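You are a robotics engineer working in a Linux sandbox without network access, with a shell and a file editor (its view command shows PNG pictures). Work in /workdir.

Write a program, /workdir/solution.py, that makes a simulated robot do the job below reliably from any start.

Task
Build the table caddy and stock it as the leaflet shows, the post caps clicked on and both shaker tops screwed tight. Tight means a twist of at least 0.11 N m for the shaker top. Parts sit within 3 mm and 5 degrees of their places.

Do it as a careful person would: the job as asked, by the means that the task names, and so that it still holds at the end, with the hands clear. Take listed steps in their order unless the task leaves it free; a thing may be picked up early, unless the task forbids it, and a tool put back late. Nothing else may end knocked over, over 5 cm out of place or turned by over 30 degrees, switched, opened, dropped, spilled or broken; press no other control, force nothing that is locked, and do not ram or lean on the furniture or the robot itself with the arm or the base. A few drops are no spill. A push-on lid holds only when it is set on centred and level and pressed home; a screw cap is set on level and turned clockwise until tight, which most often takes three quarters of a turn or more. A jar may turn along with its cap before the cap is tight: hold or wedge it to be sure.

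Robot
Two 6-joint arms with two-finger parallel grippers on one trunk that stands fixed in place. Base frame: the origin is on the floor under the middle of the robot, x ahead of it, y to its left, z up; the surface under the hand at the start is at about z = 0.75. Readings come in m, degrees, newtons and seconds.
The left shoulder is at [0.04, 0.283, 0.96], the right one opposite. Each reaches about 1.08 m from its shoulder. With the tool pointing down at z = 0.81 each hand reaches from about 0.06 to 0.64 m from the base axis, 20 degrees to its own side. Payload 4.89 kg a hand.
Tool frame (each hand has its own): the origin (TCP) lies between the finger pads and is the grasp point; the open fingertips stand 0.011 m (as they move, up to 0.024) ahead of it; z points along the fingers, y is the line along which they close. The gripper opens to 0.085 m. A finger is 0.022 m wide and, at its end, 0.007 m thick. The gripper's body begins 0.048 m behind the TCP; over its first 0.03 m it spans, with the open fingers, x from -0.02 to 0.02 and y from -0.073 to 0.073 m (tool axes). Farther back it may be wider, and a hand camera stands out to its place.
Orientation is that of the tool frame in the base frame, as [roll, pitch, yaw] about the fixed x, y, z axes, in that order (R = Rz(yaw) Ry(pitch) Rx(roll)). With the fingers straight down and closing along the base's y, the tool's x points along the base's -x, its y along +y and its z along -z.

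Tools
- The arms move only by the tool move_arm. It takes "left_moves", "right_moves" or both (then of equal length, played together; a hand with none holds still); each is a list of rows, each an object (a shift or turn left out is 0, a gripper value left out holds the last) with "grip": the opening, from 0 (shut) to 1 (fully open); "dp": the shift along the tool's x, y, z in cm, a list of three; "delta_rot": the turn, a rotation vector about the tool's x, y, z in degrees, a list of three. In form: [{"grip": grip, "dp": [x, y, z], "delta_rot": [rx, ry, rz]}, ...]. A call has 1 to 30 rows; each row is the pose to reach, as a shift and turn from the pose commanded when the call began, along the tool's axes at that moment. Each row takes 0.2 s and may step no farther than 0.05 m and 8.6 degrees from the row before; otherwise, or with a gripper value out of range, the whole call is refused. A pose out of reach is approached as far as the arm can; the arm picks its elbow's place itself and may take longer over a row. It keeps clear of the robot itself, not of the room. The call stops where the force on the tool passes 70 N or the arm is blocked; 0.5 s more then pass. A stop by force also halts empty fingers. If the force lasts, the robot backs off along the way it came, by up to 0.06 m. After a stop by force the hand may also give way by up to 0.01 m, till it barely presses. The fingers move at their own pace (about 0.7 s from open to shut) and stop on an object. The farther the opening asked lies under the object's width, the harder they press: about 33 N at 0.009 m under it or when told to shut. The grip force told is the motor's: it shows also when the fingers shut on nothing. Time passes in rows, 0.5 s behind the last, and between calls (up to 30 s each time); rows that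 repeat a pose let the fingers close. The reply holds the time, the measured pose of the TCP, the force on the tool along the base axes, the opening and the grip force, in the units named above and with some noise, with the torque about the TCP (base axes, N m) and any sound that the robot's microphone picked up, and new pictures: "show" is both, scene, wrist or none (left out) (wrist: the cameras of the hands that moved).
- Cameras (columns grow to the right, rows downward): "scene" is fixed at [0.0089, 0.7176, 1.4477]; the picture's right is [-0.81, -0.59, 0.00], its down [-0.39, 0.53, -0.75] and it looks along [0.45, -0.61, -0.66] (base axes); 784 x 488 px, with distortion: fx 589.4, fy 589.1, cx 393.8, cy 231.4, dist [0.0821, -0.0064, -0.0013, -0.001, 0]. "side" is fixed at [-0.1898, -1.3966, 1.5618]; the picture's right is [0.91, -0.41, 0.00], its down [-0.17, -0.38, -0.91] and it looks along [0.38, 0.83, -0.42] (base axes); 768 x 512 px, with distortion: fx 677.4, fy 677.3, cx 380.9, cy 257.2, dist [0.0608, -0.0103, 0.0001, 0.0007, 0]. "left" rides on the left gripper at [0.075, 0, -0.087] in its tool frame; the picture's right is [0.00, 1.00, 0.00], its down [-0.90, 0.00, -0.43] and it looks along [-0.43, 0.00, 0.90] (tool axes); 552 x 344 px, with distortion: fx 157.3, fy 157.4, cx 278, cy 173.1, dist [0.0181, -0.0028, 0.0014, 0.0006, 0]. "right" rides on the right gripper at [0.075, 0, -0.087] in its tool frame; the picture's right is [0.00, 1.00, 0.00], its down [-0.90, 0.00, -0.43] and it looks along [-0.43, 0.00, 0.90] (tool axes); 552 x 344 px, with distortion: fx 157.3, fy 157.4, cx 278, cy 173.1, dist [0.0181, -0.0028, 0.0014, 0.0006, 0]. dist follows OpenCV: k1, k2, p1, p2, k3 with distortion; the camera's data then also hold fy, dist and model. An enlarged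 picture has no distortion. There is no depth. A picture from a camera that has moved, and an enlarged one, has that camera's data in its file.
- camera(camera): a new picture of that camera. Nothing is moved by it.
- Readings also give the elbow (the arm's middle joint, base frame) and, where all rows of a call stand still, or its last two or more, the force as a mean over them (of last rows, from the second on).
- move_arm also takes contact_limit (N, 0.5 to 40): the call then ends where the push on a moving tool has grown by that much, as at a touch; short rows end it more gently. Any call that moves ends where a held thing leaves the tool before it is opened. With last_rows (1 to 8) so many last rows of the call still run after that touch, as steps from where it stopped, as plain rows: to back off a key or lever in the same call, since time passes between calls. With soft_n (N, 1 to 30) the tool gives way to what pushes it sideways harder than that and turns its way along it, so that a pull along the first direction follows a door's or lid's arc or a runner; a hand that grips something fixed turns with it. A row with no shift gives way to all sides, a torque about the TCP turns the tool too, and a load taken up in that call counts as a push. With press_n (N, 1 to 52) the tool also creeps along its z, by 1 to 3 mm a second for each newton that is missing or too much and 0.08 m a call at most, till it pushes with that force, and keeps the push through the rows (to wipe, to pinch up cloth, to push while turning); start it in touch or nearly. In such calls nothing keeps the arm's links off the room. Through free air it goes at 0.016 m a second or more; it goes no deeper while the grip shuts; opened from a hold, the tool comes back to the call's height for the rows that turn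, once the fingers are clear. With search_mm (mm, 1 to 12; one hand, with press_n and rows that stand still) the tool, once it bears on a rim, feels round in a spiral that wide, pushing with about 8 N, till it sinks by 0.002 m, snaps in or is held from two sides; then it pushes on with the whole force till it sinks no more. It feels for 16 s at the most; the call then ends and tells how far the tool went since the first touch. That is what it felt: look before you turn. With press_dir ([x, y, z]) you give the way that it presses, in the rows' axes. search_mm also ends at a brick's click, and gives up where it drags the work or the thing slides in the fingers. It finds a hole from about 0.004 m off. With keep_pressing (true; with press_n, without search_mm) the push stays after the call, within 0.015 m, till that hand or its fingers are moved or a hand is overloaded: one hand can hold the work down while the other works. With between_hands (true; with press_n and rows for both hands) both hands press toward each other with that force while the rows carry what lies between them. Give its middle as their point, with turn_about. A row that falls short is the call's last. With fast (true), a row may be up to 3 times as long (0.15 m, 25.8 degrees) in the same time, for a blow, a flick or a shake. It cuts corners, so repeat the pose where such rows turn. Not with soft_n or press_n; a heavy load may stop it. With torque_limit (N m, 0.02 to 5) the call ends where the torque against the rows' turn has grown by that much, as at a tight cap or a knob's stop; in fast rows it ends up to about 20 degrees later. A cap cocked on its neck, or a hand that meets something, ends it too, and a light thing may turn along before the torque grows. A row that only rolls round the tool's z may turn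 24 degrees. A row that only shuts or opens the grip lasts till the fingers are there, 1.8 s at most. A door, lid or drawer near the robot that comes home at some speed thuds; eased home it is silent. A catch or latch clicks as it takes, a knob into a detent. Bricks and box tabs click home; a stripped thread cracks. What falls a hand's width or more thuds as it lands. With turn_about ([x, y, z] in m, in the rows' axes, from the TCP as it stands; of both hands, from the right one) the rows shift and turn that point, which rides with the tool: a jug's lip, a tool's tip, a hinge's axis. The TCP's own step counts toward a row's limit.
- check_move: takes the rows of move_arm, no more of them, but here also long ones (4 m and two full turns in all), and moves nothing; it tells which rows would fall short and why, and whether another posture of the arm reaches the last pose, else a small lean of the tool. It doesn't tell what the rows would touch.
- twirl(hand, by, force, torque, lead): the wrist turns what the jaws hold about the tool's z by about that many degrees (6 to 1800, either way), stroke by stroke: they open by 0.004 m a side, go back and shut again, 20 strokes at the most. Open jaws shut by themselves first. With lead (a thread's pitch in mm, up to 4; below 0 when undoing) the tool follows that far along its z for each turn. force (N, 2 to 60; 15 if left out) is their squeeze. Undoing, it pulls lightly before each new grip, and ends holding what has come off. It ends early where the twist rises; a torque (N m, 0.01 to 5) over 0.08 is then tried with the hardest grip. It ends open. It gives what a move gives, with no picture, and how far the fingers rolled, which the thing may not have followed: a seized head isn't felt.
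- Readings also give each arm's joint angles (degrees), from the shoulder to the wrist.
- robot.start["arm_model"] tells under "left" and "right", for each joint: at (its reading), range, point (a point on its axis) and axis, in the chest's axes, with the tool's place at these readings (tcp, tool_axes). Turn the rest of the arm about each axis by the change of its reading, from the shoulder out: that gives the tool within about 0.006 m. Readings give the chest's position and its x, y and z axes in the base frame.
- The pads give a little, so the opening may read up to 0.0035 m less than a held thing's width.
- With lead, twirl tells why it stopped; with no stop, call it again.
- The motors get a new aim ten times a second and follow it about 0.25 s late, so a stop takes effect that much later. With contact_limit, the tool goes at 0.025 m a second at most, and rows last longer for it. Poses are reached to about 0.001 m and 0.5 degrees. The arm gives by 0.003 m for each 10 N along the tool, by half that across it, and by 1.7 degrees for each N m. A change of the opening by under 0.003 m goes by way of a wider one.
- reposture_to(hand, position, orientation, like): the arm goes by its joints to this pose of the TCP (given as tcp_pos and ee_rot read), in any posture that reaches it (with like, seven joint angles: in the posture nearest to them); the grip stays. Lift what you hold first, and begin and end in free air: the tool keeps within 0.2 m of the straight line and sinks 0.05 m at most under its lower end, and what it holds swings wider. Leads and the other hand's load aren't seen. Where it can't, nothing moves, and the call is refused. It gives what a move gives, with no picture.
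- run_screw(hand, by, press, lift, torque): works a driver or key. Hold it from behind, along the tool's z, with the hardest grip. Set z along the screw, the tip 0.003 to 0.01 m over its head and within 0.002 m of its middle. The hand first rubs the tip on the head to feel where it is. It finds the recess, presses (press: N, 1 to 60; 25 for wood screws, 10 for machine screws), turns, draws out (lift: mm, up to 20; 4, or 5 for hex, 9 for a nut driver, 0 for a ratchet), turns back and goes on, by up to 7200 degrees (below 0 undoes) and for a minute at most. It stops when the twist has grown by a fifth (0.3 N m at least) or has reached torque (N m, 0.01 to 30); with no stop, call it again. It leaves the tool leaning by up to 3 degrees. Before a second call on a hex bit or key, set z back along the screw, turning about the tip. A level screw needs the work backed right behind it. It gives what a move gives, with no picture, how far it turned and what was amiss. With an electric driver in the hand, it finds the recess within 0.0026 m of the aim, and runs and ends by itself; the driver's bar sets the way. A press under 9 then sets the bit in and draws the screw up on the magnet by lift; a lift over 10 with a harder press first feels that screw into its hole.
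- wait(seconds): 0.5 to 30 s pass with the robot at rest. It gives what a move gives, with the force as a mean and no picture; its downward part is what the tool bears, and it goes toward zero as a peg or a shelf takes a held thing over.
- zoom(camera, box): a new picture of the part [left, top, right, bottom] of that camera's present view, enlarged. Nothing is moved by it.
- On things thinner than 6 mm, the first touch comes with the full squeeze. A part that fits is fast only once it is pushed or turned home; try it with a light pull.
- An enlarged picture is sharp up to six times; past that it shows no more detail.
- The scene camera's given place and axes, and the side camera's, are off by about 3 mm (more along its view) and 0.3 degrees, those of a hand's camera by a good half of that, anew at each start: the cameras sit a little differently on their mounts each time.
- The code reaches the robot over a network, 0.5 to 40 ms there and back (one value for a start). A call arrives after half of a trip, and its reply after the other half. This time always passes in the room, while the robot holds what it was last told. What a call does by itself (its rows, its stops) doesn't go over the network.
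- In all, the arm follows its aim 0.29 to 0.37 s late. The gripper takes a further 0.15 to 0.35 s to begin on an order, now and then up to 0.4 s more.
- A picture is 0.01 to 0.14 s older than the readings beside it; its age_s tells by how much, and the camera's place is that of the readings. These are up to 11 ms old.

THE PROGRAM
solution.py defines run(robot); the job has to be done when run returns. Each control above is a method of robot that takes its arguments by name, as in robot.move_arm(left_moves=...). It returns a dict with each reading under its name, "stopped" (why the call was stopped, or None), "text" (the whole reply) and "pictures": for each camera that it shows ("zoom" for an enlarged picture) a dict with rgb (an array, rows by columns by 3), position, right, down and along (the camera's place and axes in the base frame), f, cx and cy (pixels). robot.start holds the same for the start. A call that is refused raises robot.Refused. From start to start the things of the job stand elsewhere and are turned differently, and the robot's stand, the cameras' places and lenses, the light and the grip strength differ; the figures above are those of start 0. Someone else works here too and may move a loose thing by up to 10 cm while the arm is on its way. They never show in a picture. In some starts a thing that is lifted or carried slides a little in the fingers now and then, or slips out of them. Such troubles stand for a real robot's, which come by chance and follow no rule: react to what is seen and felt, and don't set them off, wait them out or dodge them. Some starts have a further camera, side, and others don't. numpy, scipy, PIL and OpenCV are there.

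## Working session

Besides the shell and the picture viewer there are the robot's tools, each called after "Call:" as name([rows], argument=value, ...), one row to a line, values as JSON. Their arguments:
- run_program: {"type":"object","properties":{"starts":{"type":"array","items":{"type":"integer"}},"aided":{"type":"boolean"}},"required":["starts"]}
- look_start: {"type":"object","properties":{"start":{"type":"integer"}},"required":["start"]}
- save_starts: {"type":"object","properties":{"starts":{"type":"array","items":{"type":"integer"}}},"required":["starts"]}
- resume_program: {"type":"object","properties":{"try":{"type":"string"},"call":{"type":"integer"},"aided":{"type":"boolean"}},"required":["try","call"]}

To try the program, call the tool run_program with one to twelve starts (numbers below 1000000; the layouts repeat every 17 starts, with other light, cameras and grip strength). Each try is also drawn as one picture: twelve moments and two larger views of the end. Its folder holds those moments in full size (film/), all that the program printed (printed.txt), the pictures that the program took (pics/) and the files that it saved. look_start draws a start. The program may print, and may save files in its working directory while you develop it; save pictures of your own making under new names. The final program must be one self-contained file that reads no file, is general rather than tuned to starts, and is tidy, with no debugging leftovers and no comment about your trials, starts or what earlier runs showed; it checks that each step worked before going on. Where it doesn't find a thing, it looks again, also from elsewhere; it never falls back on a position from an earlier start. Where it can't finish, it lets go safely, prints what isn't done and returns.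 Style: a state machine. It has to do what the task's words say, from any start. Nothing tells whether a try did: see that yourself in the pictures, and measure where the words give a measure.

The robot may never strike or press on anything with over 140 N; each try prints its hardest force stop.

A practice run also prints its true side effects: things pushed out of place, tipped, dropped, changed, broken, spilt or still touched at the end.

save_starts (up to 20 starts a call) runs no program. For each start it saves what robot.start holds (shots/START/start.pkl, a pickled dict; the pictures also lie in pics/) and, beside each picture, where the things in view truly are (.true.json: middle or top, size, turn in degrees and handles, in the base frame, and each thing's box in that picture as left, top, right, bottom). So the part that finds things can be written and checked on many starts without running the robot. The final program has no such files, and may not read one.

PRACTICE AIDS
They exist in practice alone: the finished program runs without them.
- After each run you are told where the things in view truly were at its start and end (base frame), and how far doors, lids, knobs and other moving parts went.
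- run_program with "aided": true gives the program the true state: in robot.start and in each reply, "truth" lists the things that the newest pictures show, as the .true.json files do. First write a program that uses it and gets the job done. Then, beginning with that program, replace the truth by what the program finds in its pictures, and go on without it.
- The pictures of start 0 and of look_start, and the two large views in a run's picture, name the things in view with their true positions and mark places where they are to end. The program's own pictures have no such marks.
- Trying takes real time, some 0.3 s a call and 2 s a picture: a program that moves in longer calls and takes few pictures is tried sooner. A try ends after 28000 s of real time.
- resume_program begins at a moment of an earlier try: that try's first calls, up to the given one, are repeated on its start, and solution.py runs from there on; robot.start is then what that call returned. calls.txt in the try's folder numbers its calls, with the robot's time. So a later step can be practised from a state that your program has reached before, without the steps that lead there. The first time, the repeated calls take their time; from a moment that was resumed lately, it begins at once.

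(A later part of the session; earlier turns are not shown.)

View /workdir/runs/022_start0/film.png

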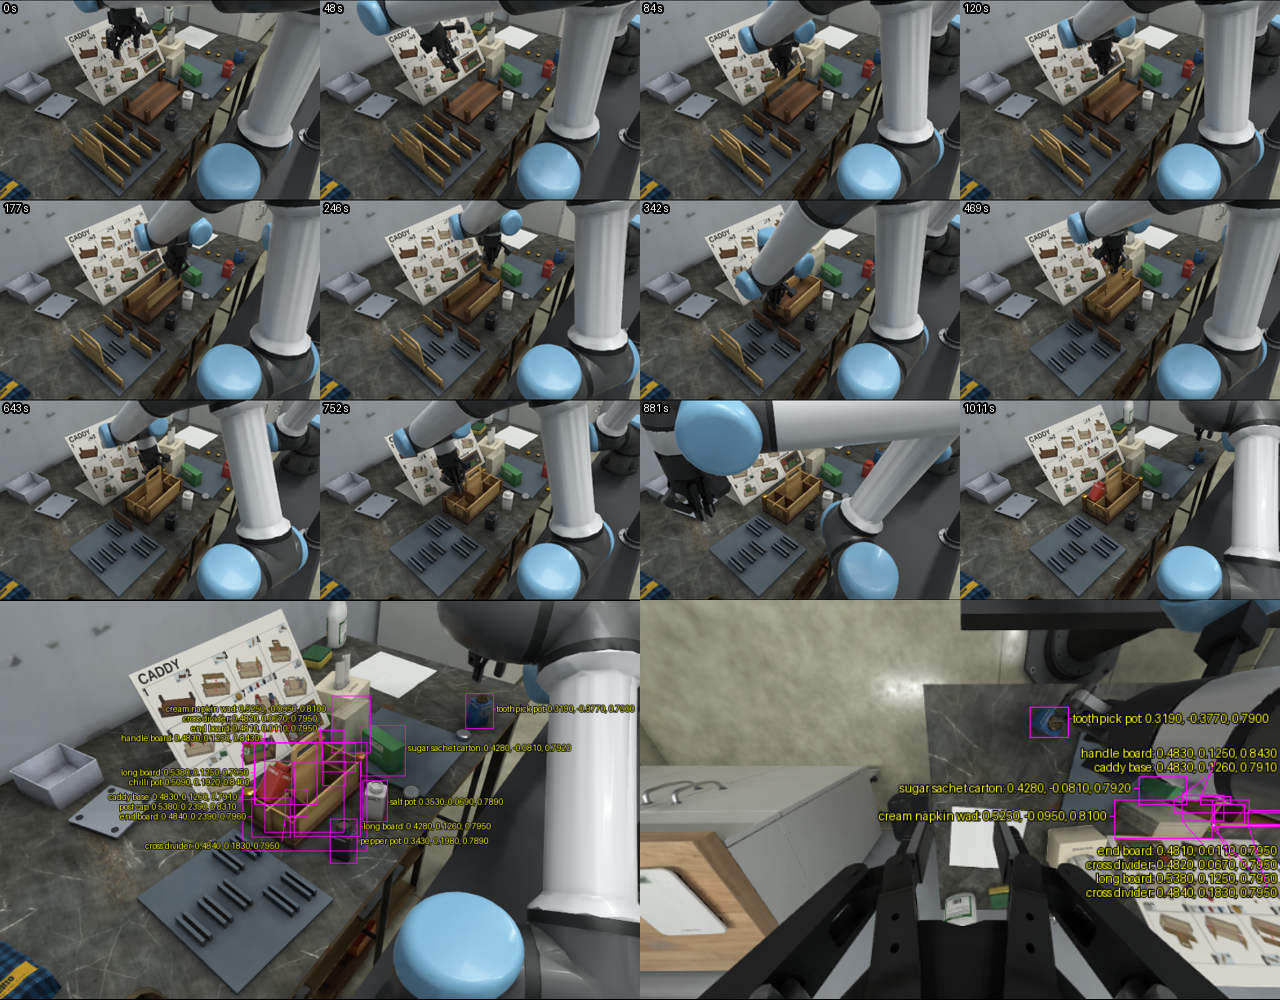

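```bash
cd /workdir; ls dev dev/src tmp | head -100; wc -l dev/src/* dev/*.py
```

```text
dev:
__pycache__
build.py
core0.py
dv.py
lib0.py
m_base.py
m_items.py
m_plan.py
mont.py
rect.py
sol.py
src
x0.py
x1.py
x2.py
x3.py
x4.py
x5.py
x6.py
x7.py
xc.py
xd.py

dev/src:
10_geom.py
20_shape.py
30_parts.py
40_sight.py
45_find.py
50_arm.py
60_world.py
65_moves.py
70_grasp.py
75_hands.py

tmp:
a.png
b.png
found0.pkl
found18.pkl
found19.pkl
found20.pkl
found21.pkl
found23.pkl
found28.pkl
found30.pkl
found31.pkl
found33.pkl
m0.png
m1.png
m2.png
m3.png
m4.png
o1
t1.py
t2.py
t3.py
t4.py
t5.py
t6.py
   119 dev/src/10_geom.py
   142 dev/src/20_shape.py
   139 dev/src/30_parts.py
   186 dev/src/40_sight.py
   116 dev/src/45_find.py
   204 dev/src/50_arm.py
    84 dev/src/60_world.py
   133 dev/src/65_moves.py
    48 dev/src/70_grasp.py
    54 dev/src/75_hands.py
     8 dev/build.py
   102 dev/core0.py
    73 dev/dv.py
    49 dev/lib0.py
    24 dev/m_base.py
    16 dev/m_items.py
    12 dev/m_plan.py
    13 dev/mont.py
    19 dev/rect.py
  1225 dev/sol.py
    33 dev/x0.py
    25 dev/x1.py
    25 dev/x2.py
    24 dev/x3.py
    14 dev/x4.py
    42 dev/x5.py
    27 dev/x6.py
    26 dev/x7.py
    34 dev/xc.py
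    34 dev/xd.py
  3050 total
```

```bash
cd /workdir; cat dev/src/10_geom.py dev/src/20_shape.py dev/src/30_parts.py
```

```text
"""Build the table caddy and stock it as its leaflet shows.

The program is a state machine (class Job).  It finds every part by fitting a
model of it to pictures from the hand cameras, plans grasps and paths against a
model of the table, and checks each step by sight and touch before it goes on.
Lengths are in metres, except in the drawings of the shapes, which are in mm.
"""
import collections
import functools
import itertools
import math

import cv2
import numpy as np
from scipy import ndimage
from scipy.spatial import ConvexHull
from scipy.spatial.transform import Rotation

MM = 1e-3
X, Y, Z = np.eye(3)
TABLE = 0.75


class Trouble(Exception):
    """A step did not go as planned; the state machine decides what follows."""


# ------------------------------------------------------------------ geometry

def unit(v):
    v = np.asarray(v, float)
    return v / (np.linalg.norm(v, axis=-1, keepdims=True) + 1e-12)


def norm(v):
    return np.linalg.norm(v, axis=-1)


def pose(R=np.eye(3), p=(0, 0, 0)):
    """The 4 x 4 pose (or stack of poses) with axes R and origin p."""
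    R, p = np.asarray(R, float), np.asarray(p, float)
    T = np.zeros(np.broadcast_shapes(R.shape[:-2], p.shape[:-1]) + (4, 4))
    T[..., :3, :3], T[..., :3, 3], T[..., 3, 3] = R, p, 1
    return T


def shift(x=0.0, y=0.0, z=0.0):
    return pose(p=(x, y, z))


def rotation(rotvec):
    return Rotation.from_rotvec(rotvec).as_matrix()


def spin(axis, degrees):
    """A turn (or stack of turns) about an axis through the origin."""
    return pose(rotation(np.radians(degrees)[..., None] * np.asarray(axis, float)))


def inv(T):
    R = np.swapaxes(T[..., :3, :3], -1, -2)
    return pose(R, -(R @ T[..., :3, 3:])[..., 0])


def apply(T, points):
    """Points (N x 3) carried by a pose, or by each of a stack of poses."""
    return np.asarray(points) @ np.swapaxes(T[..., :3, :3], -1, -2) + T[..., None, :3, 3]


def at(T, point):
    return T[..., :3, :3] @ np.asarray(point, float) + T[..., :3, 3]


def moved(T, by):
    """The pose shifted along the axes that it is given in."""
    return pose(T[..., :3, :3], T[..., :3, 3] + by)


def turned(T, rotvec, about):
    """The pose turned (radians) about a point."""
    R = rotation(rotvec)
    return pose(R @ T[..., :3, :3], (R @ (T[..., :3, 3] - about)[..., None])[..., 0] + about)


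def turn_between(A, B):
    """The rotation vector (radians) that takes the axes of A to those of B."""
    return Rotation.from_matrix(B[..., :3, :3] @ np.swapaxes(A[..., :3, :3], -1, -2)).as_rotvec()


def angle_between(A, B):
    return np.degrees(norm(turn_between(A, B)))


def blend(A, B, share):
    share = np.asarray(share, float)[..., None]
    return pose(rotation(share * turn_between(A, B)) @ A[:3, :3], A[:3, 3] + share * (B[:3, 3] - A[:3, 3]))


def swing(a, b):
    """The shortest rotation vector that takes direction a to direction b."""
    axis = np.cross(a, b)
    return unit(axis) * np.arctan2(norm(axis), np.sum(a * b, -1))[..., None]


def tilt(T):
    return np.degrees(np.arccos(np.clip(T[..., 2, 2], -1, 1)))


def heading(T):
    return math.degrees(math.atan2(T[1, 0], T[0, 0]))


def frame(y, z, origin):
    y, z = unit(y), unit(z)
    return pose(np.stack([np.cross(y, z), y, z], -1), origin)


DOWN = pose(np.diag([-1.0, 1.0, -1.0]))


# -------------------------------------------------------------------- shapes

class Shape:
    """A rigid body: solids for hiding and collision, edge samples for fitting.

    An edge sample is a point on the core line of a rounded edge, with the
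    edge's direction, the normals of its two faces and its radius."""

    def __init__(self, spacing=4.0):
        self.spacing, self.solids, self._samples = spacing, [], []

    def edge(self, start, end, a, b, radius=0.3):
        start, end, a, b = (np.array(v, float) for v in (start, end, a, b))
        count = max(2, int(norm(end - start) / self.spacing))
        for share in np.arange(1, count + 1) / (count + 1):
            core = start + share * (end - start) - radius * (a + b) / (1 + a @ b)
            self._samples.append([*core * MM, *unit(end - start), *a, *b, radius * MM])

    def rim(self, centre, r, a, b, radius=0.3, arc=(0, 360)):
        """A circular edge; a and b are the normals of its faces as (outward, upward)."""
        count = max(2, int(math.radians(arc[1] - arc[0]) * r / self.spacing))
        for R in spin(Z, arc[0] + (np.arange(count) + 0.5) / count * (arc[1] - arc[0]))[:, :3, :3]:
            na, nb = R @ unit([a[0], 0, a[1]]), R @ unit([b[0], 0, b[1]])
            core = np.array(centre) + r * R[:, 0] - radius * (na + nb) / (1 + na @ nb)
            self._samples.append([*core * MM, *R[:, 1], *na, *nb, radius * MM])

    def solid(self, low, high, corner=0.0):
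        """A box whose upright edges are rounded by corner."""
        low, high = np.minimum(low, high) * MM, np.maximum(low, high) * MM
        self.solids.append(((low + high) / 2, (high - low) / 2, corner * MM))

    def block(self, low, high, corner=0.3, radius=0.3, ends=(-1, 1)):
        """A solid with its edges: the upright ones, and the rims at the given ends."""
        self.solid(low, high, corner if corner > 1 else 0)
        low, high = np.minimum(low, high).astype(float), np.maximum(low, high).astype(float)
        middle, half = (low + high) / 2, (high - low) / 2
        for k, (a, b) in enumerate([(X, Y), (Y, -X), (-X, -Y), (-Y, X)]):
            upright = middle + (a + b) * half
            self.edge(upright - half * Z, upright + half * Z, a, b, corner)
            for end in ends:
                side, reach = middle + (a + end * Z) * half, b * (half - corner)
                if norm(reach) > 0.5:
                    self.edge(side - reach, side + reach, a, end * Z, radius)
                if corner > 1:
                    self.rim(upright - corner * (a + b) + end * half * Z, corner, (1, 0), (0, end),
                             radius, (90 * k, 90 * k + 90))

    def cylinder(self, r, bottom, top, radius=0.3, ends=(-1, 1), x=0.0, y=0.0):
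        self.block((x - r, y - r, bottom), (x + r, y + r, top), r, radius, ends)

    def plate(self, outline, thickness, radius=0.4):
        """The edges of a board with this anticlockwise outline in x and z."""
        points = np.array([(x, 0, z) for x, z in outline], float)
        normals = np.cross(Y, unit(np.roll(points, -1, 0) - points))
        for k, start in enumerate(points):
            for side in (-Y, Y):
                self.edge(start + side * thickness / 2, points[(k + 1) % len(points)] + side * thickness / 2,
                          normals[k], side, radius)
            if np.cross(normals[k - 1], normals[k])[1] < -0.9:
                self.edge(start - Y * thickness / 2, start + Y * thickness / 2, normals[k - 1], normals[k], radius)

    def add(self, other, offset):
        offset = np.array(offset) * MM
        self._samples += [[*(sample[:3] + offset), *sample[3:]] for sample in other._samples]
        self.solids += [(centre + offset, half, corner) for centre, half, corner in other.solids]

    def finish(self):
        samples = np.array(self._samples)
        self.core, self.along, self.a, self.b = (samples[:, k:k + 3] for k in (0, 3, 6, 9))
        self.radius, self.outward = samples[:, 12], unit(self.a + self.b)
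        self.skin = self.core + self.radius[:, None] * self.outward
        self.low = np.min([centre - half for centre, half, _ in self.solids], 0)
        self.high = np.max([centre + half for centre, half, _ in self.solids], 0)
        self.middle, self.reach = (self.low + self.high) / 2, norm(self.high - self.low) / 2
        self.hull = self.skin[ConvexHull(self.skin).vertices]
        self.probes = np.vstack([self._frame_of(*solid) for solid in self.solids]).astype(np.float32)
        return self

    def _frame_of(self, centre, half, corner):
        """Points along the twelve edges of a solid."""
        lines = [np.linspace(-h, h, 2 + int(2 * h / MM / max(4, self.spacing))) for h in half]
        points = np.vstack([np.stack(np.meshgrid(*(line if j == k else line[[0, -1]] for j, line in enumerate(lines))), -1).reshape(-1, 3)
                            for k in range(3)])
        inner = np.clip(points[:, :2], corner - half[:2], half[:2] - corner)
        points[:, :2] = inner + corner * unit(points[:, :2] - inner)
        return centre + points

    def distance(self, points):
        """The signed distance of points (in the shape's frame) from its solids."""
        best = np.full(points.shape[:-1], np.inf, np.float32)
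        for centre, half, corner in self.solids:
            x, y, z = (np.abs(points[..., k] - np.float32(centre[k])) - np.float32(half[k] - corner * (k < 2))
                       for k in range(3))
            side = np.hypot(np.maximum(x, 0), np.maximum(y, 0)) + np.minimum(np.maximum(x, y), 0) - np.float32(corner)
            best = np.minimum(best, np.hypot(np.maximum(side, 0), np.maximum(z, 0)) + np.minimum(np.maximum(side, z), 0))
        return best

    def nearest(self, points, limit):
        """For each set of points, its least distance from the solids, up to a limit."""
        near = np.all((points > self.low - limit) & (points < self.high + limit), -1)
        distances = np.full(near.shape, limit, np.float32)
        distances[near] = self.distance(points[near])
        return np.minimum(distances.min(-1), limit)

    def gap(self, other, poses, limit):
        """The gap to another shape at each of its poses in this one's frame, up to a limit."""
        gaps, back = np.full(len(poses), limit), inv(poses)
        near = (self.distance(at(poses, other.middle)) < other.reach + limit) & (other.distance(at(back, self.middle)) < self.reach + limit)
        if near.any():
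            gaps[near] = np.minimum(self.nearest(apply(poses[near].astype(np.float32), other.probes), limit),
                                    other.nearest(apply(back[near].astype(np.float32), self.probes), limit))
        return gaps

    def hides(self, eye, points):
        """Which of the points the solids hide from the eye."""
        hidden = np.zeros(len(points), bool)
        ray = eye - points
        ray = np.where(np.abs(ray) < 1e-9, 1e-9, ray)
        for centre, half, corner in self.solids:
            start, half = points - centre, half - 0.2 * MM
            first, second = (-half - start) / ray, (half - start) / ray
            enter, leave = np.minimum(first, second).max(1), np.maximum(first, second).min(1)
            if corner:
                r = math.hypot(half[0] - corner, half[1] - corner) + corner - 0.3 * MM
                a, b = np.sum(ray[:, :2] ** 2, 1), np.sum(start[:, :2] * ray[:, :2], 1)
                root = np.sqrt(np.maximum(b * b - a * (np.sum(start[:, :2] ** 2, 1) - r * r), 0))
                enter, leave = np.maximum(enter, (-b - root) / a), np.minimum(leave, (-b + root) / a)
            hidden |= np.maximum(enter, 0) < np.minimum(leave, 1)
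        return hidden

    def contour(self, eye):
        """Edge points as the eye sees them, their normals, which show, and which are outline."""
        sight = eye - self.core
        front_a, front_b = (np.sum(n * sight, 1) > self.radius for n in (self.a, self.b))
        grazing = unit(np.cross(self.along, sight))
        grazing *= np.sign(np.sum(grazing * self.outward, 1))[:, None]
        outline = front_a != front_b
        normals = np.where(outline[:, None], grazing, self.outward)
        points = self.core + self.radius[:, None] * normals
        return points, normals, outline | (front_a & front_b & (self.radius < 2.5 * MM)), outline



# ------------------------------------------------------------ the kit's parts

POST = (114, 54.5)
FLOOR, WALL, STUD = 18, 73, 81
SHOULDER, NECK = 64.3, 78
CORNERS = list(itertools.product((-1, 1), repeat=2))


def base_shape():
    shape = Shape()
    shape.block((-125, -65.8, 0), (125, 65.8, FLOOR), corner=1, radius=1, ends=(1,))
    for a, b in CORNERS:
        for u0, v0, u1, v1 in [(-4.25, -4.25, 9, 9), (-9, 3, -4.25, 9), (3, -9, 9, -4.25), (-9, -9, -3, -3)]:
            shape.block((a * (POST[0] + u0), b * (POST[1] + v0), FLOOR), (a * (POST[0] + u1), b * (POST[1] + v1), WALL), ends=(1,))
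        shape.cylinder(3.45, WALL, STUD, radius=1.9, ends=(1,), x=a * POST[0], y=b * POST[1])
    return shape.finish()


def board_shape(right_half):
    """A board from the right half of its outline, which runs from the foot to the top."""
    shape = Shape()
    shape.plate(right_half + [(-x, z) for x, z in reversed(right_half)], 5)
    shape.solid((-max(right_half)[0], -2.5, 0), (max(right_half)[0], 2.5, 55))
    return shape


def handle_shape():
    shape = board_shape([(111, 0), (111, 27.5), (117, 27.5), (117, 0), (127, 0), (127, 55), (61.5, 55), (61.5, 27.5),
                         (55.5, 27.5), (55.5, 55), (47.5, 55), (47.5, 135), (32.5, 150)])
    shape.plate([(-35, 112), (-35, 136), (35, 136), (35, 112)], 5)
    shape.solid((-47.5, -2.5, 55), (47.5, 2.5, 139))
    shape.solid((-39, -2.5, 139), (39, 2.5, 150))
    return shape.finish()


def pot_shape(neck, top, bore=None):
    shape = Shape(3)
    shape.block((-20.4, -20.4, 0), (20.4, 20.4, SHOULDER), corner=5.8, radius=0.7)
    if top > NECK:
        shape.rim((0, 0, SHOULDER), bore, (-1, 0), (0, 1))
        shape.solid((-neck, -neck, SHOULDER), (neck, neck, top), neck)
    else:
        shape.cylinder(neck, SHOULDER, top, radius=0.4 if bore else 1.4, ends=(1,))
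        if bore:
            shape.rim((0, 0, top), bore, (-1, 0), (0, 1))
    return shape.finish()


def lid_shape(r, side, crown, top, bore, crease):
    """A cylinder, bored from below, that tapers to a flat crown."""
    shape, slope = Shape(2), (top - side, r - crown)
    shape.cylinder(r, 0, side, ends=(-1,))
    shape.rim((0, 0, 0), bore, (-1, 0), (0, -1))
    shape.rim((0, 0, side), r, (1, 0), slope)
    shape.rim((0, 0, top), crown, slope, (0, 1), radius=crease)
    shape.solid((-crown, -crown, side), (crown, crown, top), crown)
    return shape.finish()


def box_shape(length, width, height, radius=0.5, spacing=5):
    shape = Shape(spacing)
    shape.block((-length / 2, -width / 2, 0), (length / 2, width / 2, height), corner=radius, radius=radius)
    return shape.finish()


def rack_shape(boards):
    """The rack with its cheeks; with boards, as it looks when full."""
    shape = Shape(6)
    shape.block((-129.5, -108.5, 0), (129.5, 108.5, 8), ends=(1,))
    for kind, x, y in RACK:
        if boards:
            shape.add(kind.shape, (x, y, 8))
        else:
            for side in (-1, 1):
                shape.solid((x - 34, y + side * 3.5, 8), (x + 34, y + side * 10, 21))
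    return shape.finish()


class Kind:
    """A kind of thing: its shape, its colour, and the size of the blob that it makes from above.

    A colour is given by the middle and width of log(red / green) and log(blue / green), and by bounds
    on the log brightness, all taken relative to the room."""

    def __init__(self, name, shape, colour, blob, tint=0.5, flips=()):
        self.name, self.shape, self.colour, self.blob, self.tint = name, shape, colour, blob * MM, tint
        self.flips = np.array([turned(np.eye(4), np.radians(flip), shape.middle) for flip in [0 * Z, *flips]])
        inside = np.random.default_rng(0).uniform(shape.low, shape.high, (20000, 3))
        self.inside = inside[shape.distance(inside) < -1.5 * MM][:40]
        self.sparse, gaps = [], np.ones(len(shape.skin))
        while len(self.sparse) < 110:
            self.sparse.append(gaps.argmax())
            gaps = np.minimum(gaps, norm(shape.skin - shape.skin[gaps.argmax()]))

    def righted(self, T):
        """Of the poses that look the same as T, the most upright."""
        return T @ self.flips[np.argmin(tilt(T @ self.flips).round())]


WALNUT, OAK = (0.25, 0.08, -0.14, 0.1, -9, 9), (0.21, 0.08, -0.34, 0.1, -9, 9)
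SLATE = (-0.1, 0.05, 0.12, 0.06, -9, 9)
BASE = Kind("base", base_shape(), WALNUT, 60)
MAT = Kind("mat", box_shape(258, 258, 8, spacing=8), SLATE, 90)
LONG = Kind("long board", board_shape([(109.5, 0), (109.5, 55)]).finish(), OAK, 30, flips=[180 * Y])
END = Kind("end board", board_shape([(50, 0), (50, 55), (3, 55), (3, 27.5)]).finish(), OAK, 25)
HANDLE = Kind("handle", handle_shape(), OAK, 40)
DIVIDER = Kind("divider", board_shape([(3, 27.5), (3, 0), (51.5, 0), (51.5, 55)]).finish(), WALNUT, 25)
CAP = Kind("post cap", lid_shape(12, 10.8, 8.3, 14.5, 3.7, 2.6), (0.2, 0.12, -0.9, 0.3, -9, 9), 8)
TOP = Kind("shaker top", lid_shape(17.5, 13.2, 14.55, 16.3, 14, 0.3), (-0.02, 0.06, 0.06, 0.08, 0.15, 9), 10)
SALT = Kind("salt pot", pot_shape(13.1, NECK, 10.8), (0, 0.05, 0.03, 0.06, 0.2, 9), 15)
PEPPER = Kind("pepper pot", pot_shape(13.1, NECK, 10.8), (0, 0.12, 0.05, 0.12, -9, -0.1), 15, tint=0.2)
CHILLI = Kind("chilli pot", pot_shape(16.7, 76.7), (0.72, 0.3, -0.02, 0.14, -9, 9), 15)
PICKS = Kind("toothpick pot", pot_shape(13, 80, 15), (-0.4, 0.15, 0.33, 0.13, -9, 9), 15)
WAD = Kind("napkin wad", box_shape(104, 38, 104), (0.04, 0.04, -0.05, 0.05, 0.1, 9), 22, flips=[90 * Y, 180 * Y, 270 * Y])
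CARTON = Kind("sugar carton", box_shape(101.8, 38.9, 67.5), (-0.49, 0.13, -0.35, 0.13, -9, 9), 22, flips=[180 * Y])
RACK = [(DIVIDER, -68, -86), (DIVIDER, 68, -86), (END, -68, -43), (END, 68, -43), (LONG, 0, 0), (LONG, 0, 43), (HANDLE, 0, 86)]
EMPTY_RACK = Kind("rack", rack_shape(False), SLATE, 70)
FULL_RACK = Kind("rack", rack_shape(True), (0.22, 0.08, -0.3, 0.14, -9, 9), 70)
FULL_RACK.inside = np.vstack([kind.inside[:8] + np.array([x, y, 8]) * MM for kind, x, y in RACK])
FLAT, POTS, LIDS = (BASE, MAT, EMPTY_RACK, FULL_RACK), (SALT, PEPPER, CHILLI, PICKS), (CAP, TOP)
BOARDS, PACKS = (LONG, END, HANDLE, DIVIDER), (WAD, CARTON)


def seat(x, y, z=FLOOR, yaw=0):
    return shift(x * MM, y * MM, z * MM) @ spin(Z, yaw)


# The leaflet's steps; each lists its parts with their seats in the frame of the base.
STEPS = [
    [(LONG, seat(0, b * POST[1])) for b in (1, -1)],
    [(END, seat(a * POST[0], 0, yaw=90)) for a in (1, -1)],
    [(HANDLE, seat(0, 0))],
    [(DIVIDER, seat(a * 58.5, 0, yaw=90)) for a in (1, -1)],
    [(CAP, seat(a * POST[0], b * POST[1], WALL)) for a, b in CORNERS],
    [(CHILLI, seat(-86.25, 27.25)), (PICKS, seat(86.25, 27.25)), (SALT, seat(-86.25, -27.25)), (PEPPER, seat(86.25, -27.25))],
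    [(TOP, seat(a * 86.25, -27.25, FLOOR + SHOULDER)) for a in (-1, 1)],
    [(CARTON, seat(0, -27.25)), (WAD, seat(0, 27.25))]]
```

```bash
cd /workdir; cat dev/src/40_sight.py dev/src/45_find.py
```

```text
# ---------------------------------------------------------------------- sight

CAMERA = frame(unit([-0.9026, 0, -0.4305]), unit([-0.4305, 0, 0.9026]), (0.075, 0, -0.087))
FRAME, FOCAL = np.array([552, 344]), 157.3


class Camera:
    """What is known of a hand camera's errors: how it sits, the bias of its given place, its colour cast."""

    def __init__(self):
        self.mount, self.bias, self.count, self.cast = np.zeros(6), np.zeros(6), 0, np.zeros(2)

    def compare(self, given, tcp):
        nominal = tcp @ CAMERA
        self.count += 1
        self.bias += (np.r_[(nominal - given)[:3, 3], turn_between(given, nominal)] - self.bias) / self.count

    def correct(self, given):
        steady = pose(cv2.Rodrigues(self.bias[3:])[0] @ given[:3, :3], given[:3, 3] + self.bias[:3])
        return steady @ pose(cv2.Rodrigues(self.mount[3:])[0], self.mount[:3])


class View:
    """An enlarged picture from a hand camera, and the things that stood in its way."""

    def __init__(self, picture, camera, tcp, screens=()):
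        self.rgb, self.camera, self.screens = picture["rgb"], camera, list(screens)
        self.given = frame(picture["down"], picture["along"], picture["position"])
        camera.compare(self.given, tcp)
        self.focal, self.centre = picture["f"], np.array([picture["cx"], picture["cy"]])
        self.size = np.array(self.rgb.shape[1::-1])
        self.tone = cv2.GaussianBlur(np.sqrt(self.rgb.astype(np.float32) + 8), (0, 0), 0.8)
        self.shrink = min(1.0, (self.given[2, 3] - TABLE) / self.focal / (1.3 * MM))
        self._maps = {}

    @property
    def pose(self):
        return self.camera.correct(self.given)

    @property
    def eye(self):
        return self.pose[:3, 3]

    def project(self, points):
        T = self.pose
        local = (points - T[:3, 3]) @ T[:3, :3]
        return self.focal * local[..., :2] / np.maximum(local[..., 2:], 0.005) + self.centre

    def within(self, pixels, border=2):
        return np.all((pixels > border) & (pixels < self.size - 1 - border), -1)

    def hues(self):
        """The picture, shrunk, as log(red / green), log(blue / green) and log brightness."""
        small = cv2.resize(self.rgb, None, fx=self.shrink, fy=self.shrink, interpolation=cv2.INTER_AREA)
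        red, green, blue = np.log(small.astype(np.float32) + 4).transpose(2, 0, 1)
        return np.dstack([red - green, blue - green, green - np.median(green)])

    def grain(self):
        """The shrunk picture's edges, as strength times the cosine and sine of twice their direction."""
        small = cv2.resize(np.sqrt(self.rgb.astype(np.float32) + 8), None, fx=self.shrink, fy=self.shrink, interpolation=cv2.INTER_AREA)
        dx, dy = (cv2.Sobel(small, -1, *order) / 8 for order in ((1, 0), (0, 1)))
        doubled = np.dstack([np.sum(dx * dx - dy * dy, 2), np.sum(2 * dx * dy, 2)])
        return cv2.GaussianBlur(doubled / (norm(doubled)[..., None] + 0.45 ** 2), (0, 0), 0.7)

    def likeness(self, colour):
        if colour not in self._maps:
            red, red_width, blue, blue_width, darkest, lightest = colour
            off = (self.hues[..., :2] - self.camera.cast - (red, blue)) / (red_width, blue_width)
            bounds = np.clip(0.5 + 2.5 * np.minimum(self.hues[..., 2] - darkest, lightest - self.hues[..., 2]), 0, 1)
            self._maps[colour] = cv2.GaussianBlur((bounds / (1 + (np.sum(off ** 2, 2) / 2) ** 2)).astype(np.float32), (0, 0), 0.7)
        return self._maps[colour]

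    def sample(self, image, pixels):
        """Values of a shrunk picture at pixels of the full one; 0 outside it."""
        return cv2.remap(image, ((pixels + 0.5) * self.shrink - 0.5).astype(np.float32), None, cv2.INTER_LINEAR)

    def resemblance(self, kind, poses):
        """For each pose, sums and their counts: of matching edges, of the colour within, of the colour around."""
        shape, index, count = kind.shape, kind.sparse, len(kind.sparse)
        local = (inv(self.pose) @ poses).astype(np.float32)
        points = apply(local, np.vstack([shape.skin[index], kind.inside, shape.middle]).astype(np.float32))
        rays = points[..., :2] / np.maximum(points[..., 2:], 0.005)
        pixels = np.float32(self.focal) * rays + self.centre.astype(np.float32)
        seen, eye = self.within(pixels), inv(local)[:, :3, 3]
        front_a, front_b = (eye @ n[index].T > np.sum(n * shape.core, 1)[index] for n in (shape.a, shape.b))
        outline = seen[:, :count] & (front_a != front_b)
        shown = outline | (seen[:, :count] & front_a & (shape.radius[index] < 2.5 * MM))
        along = shape.along[index].astype(np.float32) @ np.swapaxes(local[:, :3, :3], 1, 2)
        u, v = (along[..., k] - rays[:, :count, k] * along[..., 2] for k in (0, 1))
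        grain = self.sample(self.grain, pixels[:, :count])
        agree = (grain[..., 0] * (v * v - u * u) - grain[..., 1] * 2 * u * v) / (u * u + v * v + 1e-9)
        outward = np.stack([v, -u], -1) / (np.hypot(u, v)[..., None] + 1e-9)
        outward *= np.sign(np.sum(outward * (pixels[:, :count] - pixels[:, -1:]), -1))[..., None]
        lopsided = norm(np.sum((agree * outline)[..., None] * outward, 1))
        likeness = self.likeness(kind.colour)
        around = self.sample(likeness, pixels[:, :count] + outward * np.float32(3 / self.shrink))
        return np.array([np.sum(agree * shown, 1) - 0.6 * lopsided, shown.sum(1),
                         self.sample(likeness, pixels[:, count:]).sum(1), seen[:, count:].sum(1),
                         np.sum(around * outline, 1), outline.sum(1)])

    def screened(self, points, others=()):
        """Which of the points lie behind the hands or behind one of the others (shape, pose)."""
        hidden, eye, middle = np.zeros(len(points), bool), self.eye, points.mean(0)
        way, spread = unit(middle - eye), norm(points - middle).max()
        for shape, T in [*self.screens, *others]:
            offset = at(T, shape.middle) - eye
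            if norm(offset - way * np.clip(offset @ way, 0, norm(middle - eye))) < shape.reach + spread:
                back = inv(T)
                hidden |= shape.hides(at(back, eye), apply(back, points))
        return hidden

    def edges(self, shape, T, reach, others=()):
        """For each contour point in sight: the picture's edges within reach pixels across it."""
        eye = at(inv(T), self.eye)
        points, normals, shown, outline = shape.contour(eye)
        index = np.flatnonzero(shown & self.within(self.project(apply(T, points))))
        probes = points[index] + 0.4 * MM * normals[index]
        if len(index):
            index = index[~(shape.hides(eye, probes) | self.screened(apply(T, probes), others))]
        if len(index) < 4:
            return None
        points = apply(T, points[index])
        pixels = self.project(points)
        along = unit(self.project(points + MM * shape.along[index] @ T[:3, :3].T) - pixels)
        across = np.stack([-along[:, 1], along[:, 0]], 1)
        line = pixels[:, None] + np.arange(-reach - 2, reach + 3)[:, None] * across[:, None]
        tone = sum(cv2.remap(self.tone, (line + k * along[:, None]).astype(np.float32), None, cv2.INTER_LINEAR,
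                             borderMode=cv2.BORDER_REPLICATE) for k in (-1.5, 0, 1.5))
        slope = norm(tone[:, 2:] - tone[:, :-2]) / 6
        before, here, after = slope[:, :-2], slope[:, 1:-1], slope[:, 2:]
        offsets = np.arange(-reach, reach + 1) + np.clip(
            0.5 * (before - after) / np.minimum(before - 2 * here + after, -1e-6), -0.5, 0.5)
        strengths = ((here > before) & (here >= after)) * here ** 2 / (here ** 2 + 0.25 ** 2)
        return Edges(index, points, across, offsets, strengths, outline[index])

    def gradients(self, edges, middle):
        """How the edges move across themselves with a shift and turn of the thing, and of the mount."""
        T = self.pose
        local = (edges.points - T[:3, 3]) @ T[:3, :3]
        pull = np.column_stack([edges.across, -np.sum(edges.across * local[:, :2], 1) / local[:, 2]]) * self.focal / local[:, 2:]
        world = pull @ T[:3, :3].T
        return np.hstack([world, np.cross(edges.points - middle, world)]), -np.hstack([pull, np.cross(local, pull)])


Edges = collections.namedtuple("Edges", "index points across offsets strengths outline")
Fit = collections.namedtuple("Fit", "pose support count doubt")
MOUNT_PLAY = np.array([0.002] * 3 + [0.003] * 3)


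def freedom(shifts, degrees, T=np.eye(4)):
    """The motions that a fit may make: likely shifts (mm) and turns along the axes of T."""
    return np.kron(np.eye(2), T[:3, :3]) * np.concatenate([np.ones(3) * shifts * MM, np.radians(np.ones(3) * degrees)])


def fit(shape, T, views, free, others=(), reaches=(10, 6, 3), cameras=()):
    """Refine a pose till the shape's contour lies on the pictures' edges; the given cameras are refined with it."""
    state = np.concatenate([np.zeros(6), *(camera.mount / MOUNT_PLAY for camera in cameras)])
    for reach in reaches:
        middle, rows, found = at(T, shape.middle), [], []
        for view in views:
            edges = view.edges(shape, T, reach, others)
            if edges:
                of_thing, of_mount = view.gradients(edges, middle)
                rows.append(np.hstack([of_thing @ free, *(of_mount * MOUNT_PLAY * (c is view.camera) for c in cameras)]))
                found.append(edges)
        if not found:
            return Fit(T, 0.0, 0, np.full(6, np.inf))
        J, offsets, strengths = np.vstack(rows), np.vstack([e.offsets for e in found]), np.vstack([e.strengths for e in found])
        step = np.zeros(len(state))
        for blur in np.geomspace(reach / 2, max(0.7, reach / 5), 8):
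            votes = strengths * np.exp(-0.5 * ((offsets - (J @ step)[:, None]) / blur) ** 2)
            total = votes.sum(1)
            weights = total / (total + 0.2) / blur ** 2
            normal = J.T @ (J * weights[:, None]) + np.eye(len(state))
            step = np.linalg.solve(normal, J.T @ (weights * (votes * offsets).sum(1) / (total + 1e-9)) - state)
        state += step
        motion = free @ step[:6]
        T = moved(turned(T, motion[3:], middle), motion[:3])
        for k, camera in enumerate(cameras, 1):
            camera.mount = state[6 * k:6 * k + 6] * MOUNT_PLAY
    doubt = np.sqrt(np.diag(free @ np.linalg.inv(normal)[:6, :6] @ free.T))
    return Fit(T, float(np.minimum(total, 1).mean()), len(total), doubt)


# ------------------------------------------------------------ finding a thing

RANDOM = np.random.default_rng(0)
QUARTER_TURNS = pose(Rotation.create_group("O").as_matrix())
CELL = 0.004
GRID = np.stack(np.meshgrid(np.arange(0.16, 1.0, CELL), np.arange(-0.72, 0.76, CELL), [TABLE], indexing="ij"), -1)[:, :, 0]


def cells(points):
    """The cells of GRID under the points."""
    index = np.round((points[..., :2] - GRID[0, 0, :2]) / CELL).astype(int)
    return np.clip(index[..., 0], 0, GRID.shape[0] - 1), np.clip(index[..., 1], 0, GRID.shape[1] - 1)


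def relief(sweeps):
    """Heights above the table (NaN where unseen), from stereo between successive views of sweeps along y."""
    layer, pixel, votes = 0.008, 1.7 * MM, np.zeros((*GRID.shape[:2], 36), np.float32)
    matcher = cv2.StereoSGBM_create(-4, 64, 5, P1=400, P2=3000, disp12MaxDiff=1, uniquenessRatio=12,
                                    speckleWindowSize=60, speckleRange=1, mode=cv2.STEREO_SGBM_MODE_HH)
    for sweep in sweeps:
        for pair in itertools.pairwise(sorted(sweep, key=lambda view: view.eye[1])):
            first, second = pair
            plane = np.stack(np.meshgrid(np.arange(0.1, 1.05, pixel), first.eye[1] + np.arange(-0.32, 0.32, pixel),
                                         [TABLE], indexing="ij"), -1)[:, :, 0]
            pixels = [view.project(plane).astype(np.float32) for view in pair]
            flats = [cv2.remap(view.tone, uv, None, cv2.INTER_LINEAR) for view, uv in zip(pair, pixels)]
            both = first.within(pixels[0]) & second.within(pixels[1])
            parallax = matcher.compute(*(cv2.convertScaleAbs(f, alpha=110 / np.median(f[both])) for f in flats)) / 16 * pixel
            keep = first.within(pixels[0], 6) & (parallax > -3 * pixel)
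            keep &= second.within(second.project(plane - parallax[..., None] * Y), 6)
            rise = parallax[keep] / (parallax[keep] + second.eye[1] - first.eye[1])
            points = plane[keep] + rise[:, None] * (first.eye - plane[keep])
            hits = np.zeros(votes.shape, np.uint8)
            hits[(*cells(points), np.clip(np.round((points[:, 2] - TABLE) / layer).astype(int), 0, 35))] = 1
            votes += ndimage.maximum_filter(hits, (1, 1, 3))
    solid = ndimage.uniform_filter(votes, (3, 3, 1)) > 1.7
    return np.where(solid.any(2), np.maximum(34 - np.argmax(solid[..., ::-1], 2), 0) * layer, np.nan)


def blobs(kind, views, heights=None):
    """Spots on the table, likeliest first, where the views agree on a blob of the kind's colour (and height)."""
    middle = min(kind.shape.middle[2] + 4 * MM, 0.04)
    share, seen = 0, 0
    for view in views:
        pixels = view.project(GRID + middle * Z)
        share, seen = share + view.sample(view.likeness(kind.colour), pixels), seen + view.within(pixels)
    share = share / np.maximum(seen, 1)
    if heights is not None and kind in POTS:
        share += 0.6 * ((heights > 0.03) & (heights < 0.1))
    size = kind.blob / CELL
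    blob = ndimage.gaussian_filter(share, 0.7 * size) - 0.8 * ndimage.gaussian_filter(share, 2.2 * size)
    peaks = (blob == ndimage.maximum_filter(blob, int(1 + 2 * size))) & (blob > 0.03)
    return (GRID[peaks] + middle * Z)[np.argsort(-blob[peaks])]


def facing(views, point, count=4):
    """Up to count views, spread over those that show the point."""
    shown = sorted((view for view in views if view.within(view.project(point), 15)), key=lambda view: view.eye[1])
    return [shown[k] for k in np.unique(np.linspace(0, len(shown) - 1, count).round().astype(int))] if shown else []


def resemblance(kind, poses, views):
    """A score for each pose, near 1 for the true one.  A thing is likelier to stand than to lean or lie."""
    edges, shown, within, inside, around, outline = sum(view.resemblance(kind, poses) for view in views)
    contrast = within / np.maximum(inside, 40) - around / np.maximum(outline, 20)
    return edges / np.maximum(shown, 60) + kind.tint * contrast - 0.04 * np.minimum(tilt(poses) / 15, 1)


def stands_out(kind, T, heights):
    """From 0 to 1: how well the relief rises with the thing and falls off around it."""
    within, middle = apply(T, kind.inside), at(T, kind.shape.middle)
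    around = middle + (kind.shape.reach + 0.008) * apply(spin(Z, np.arange(0, 360, 15)), X[None])[:, 0]
    return np.mean(heights[cells(within)] > within[:, 2] - TABLE - 0.007) * np.mean(~(heights[cells(around)] > middle[2] - TABLE + 0.012))


def grounded(shape, poses, highest=0.02):
    """The poses, raised or lowered till the thing's lowest point is on the table, or at most so high above it."""
    foot = apply(poses, shape.hull)[..., 2].min(-1) - TABLE
    return moved(poses, (np.clip(foot, 0, highest) - foot)[..., None] * Z)


def jostled(shape, poses, free):
    motion = RANDOM.standard_normal((len(poses), 6)) @ free.T
    return moved(turned(poses, motion[:, 3:], at(poses, shape.middle)), motion[:, :3])


def breed(kind, poses, views, free, resting=True):
    """Breed the likeliest of the poses for some rounds, with ever smaller changes.  Gives the best score and pose."""
    for size in 0.62 ** np.arange(6):
        scores = resemblance(kind, poses, views)
        best = poses[np.argsort(-scores)[:int(5 + 35 * size)]]
        young = jostled(kind.shape, np.repeat(best, 400 // len(best), 0), free * size)
        if resting:
            rolled = best[0] @ shift(*kind.shape.middle) @ QUARTER_TURNS @ shift(*-kind.shape.middle)
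            young = grounded(kind.shape, np.concatenate([young, rolled]))
        poses = np.concatenate([best, young])
    return scores.max(), kind.righted(best[0])


def search(kind, spot, views, enough=9.0):
    """The best score and pose of a thing that stands, leans or lies near a spot."""
    count, results = 6000 if kind in FLAT else 1200, []
    rests = [np.eye(4), spin(X, RANDOM.uniform(10, 50, count)) @ spin(Z, 90 * RANDOM.integers(0, 4, count)),
             RANDOM.choice(QUARTER_TURNS[tilt(QUARTER_TURNS) > 45], count)]
    for rest in rests[:1] if kind in FLAT else rests:
        poses = spin(Z, RANDOM.uniform(0, 360, count)) @ rest @ shift(*-kind.shape.middle)
        poses = grounded(kind.shape, moved(poses, spot + RANDOM.normal(0, 0.3 * kind.blob + MM, (count, 3))), 0)
        if kind in FLAT:
            results.append(breed(kind, poses, views, freedom((10, 10, 0), (0, 0, 6))))
        else:
            results.append(breed(kind, moved(poses, Z * 8 * MM * RANDOM.integers(0, 2, (count, 1))), views, freedom(3, 7)))
        if results[-1][0] > enough:
            break
    return max(results, key=lambda result: result[0])
```

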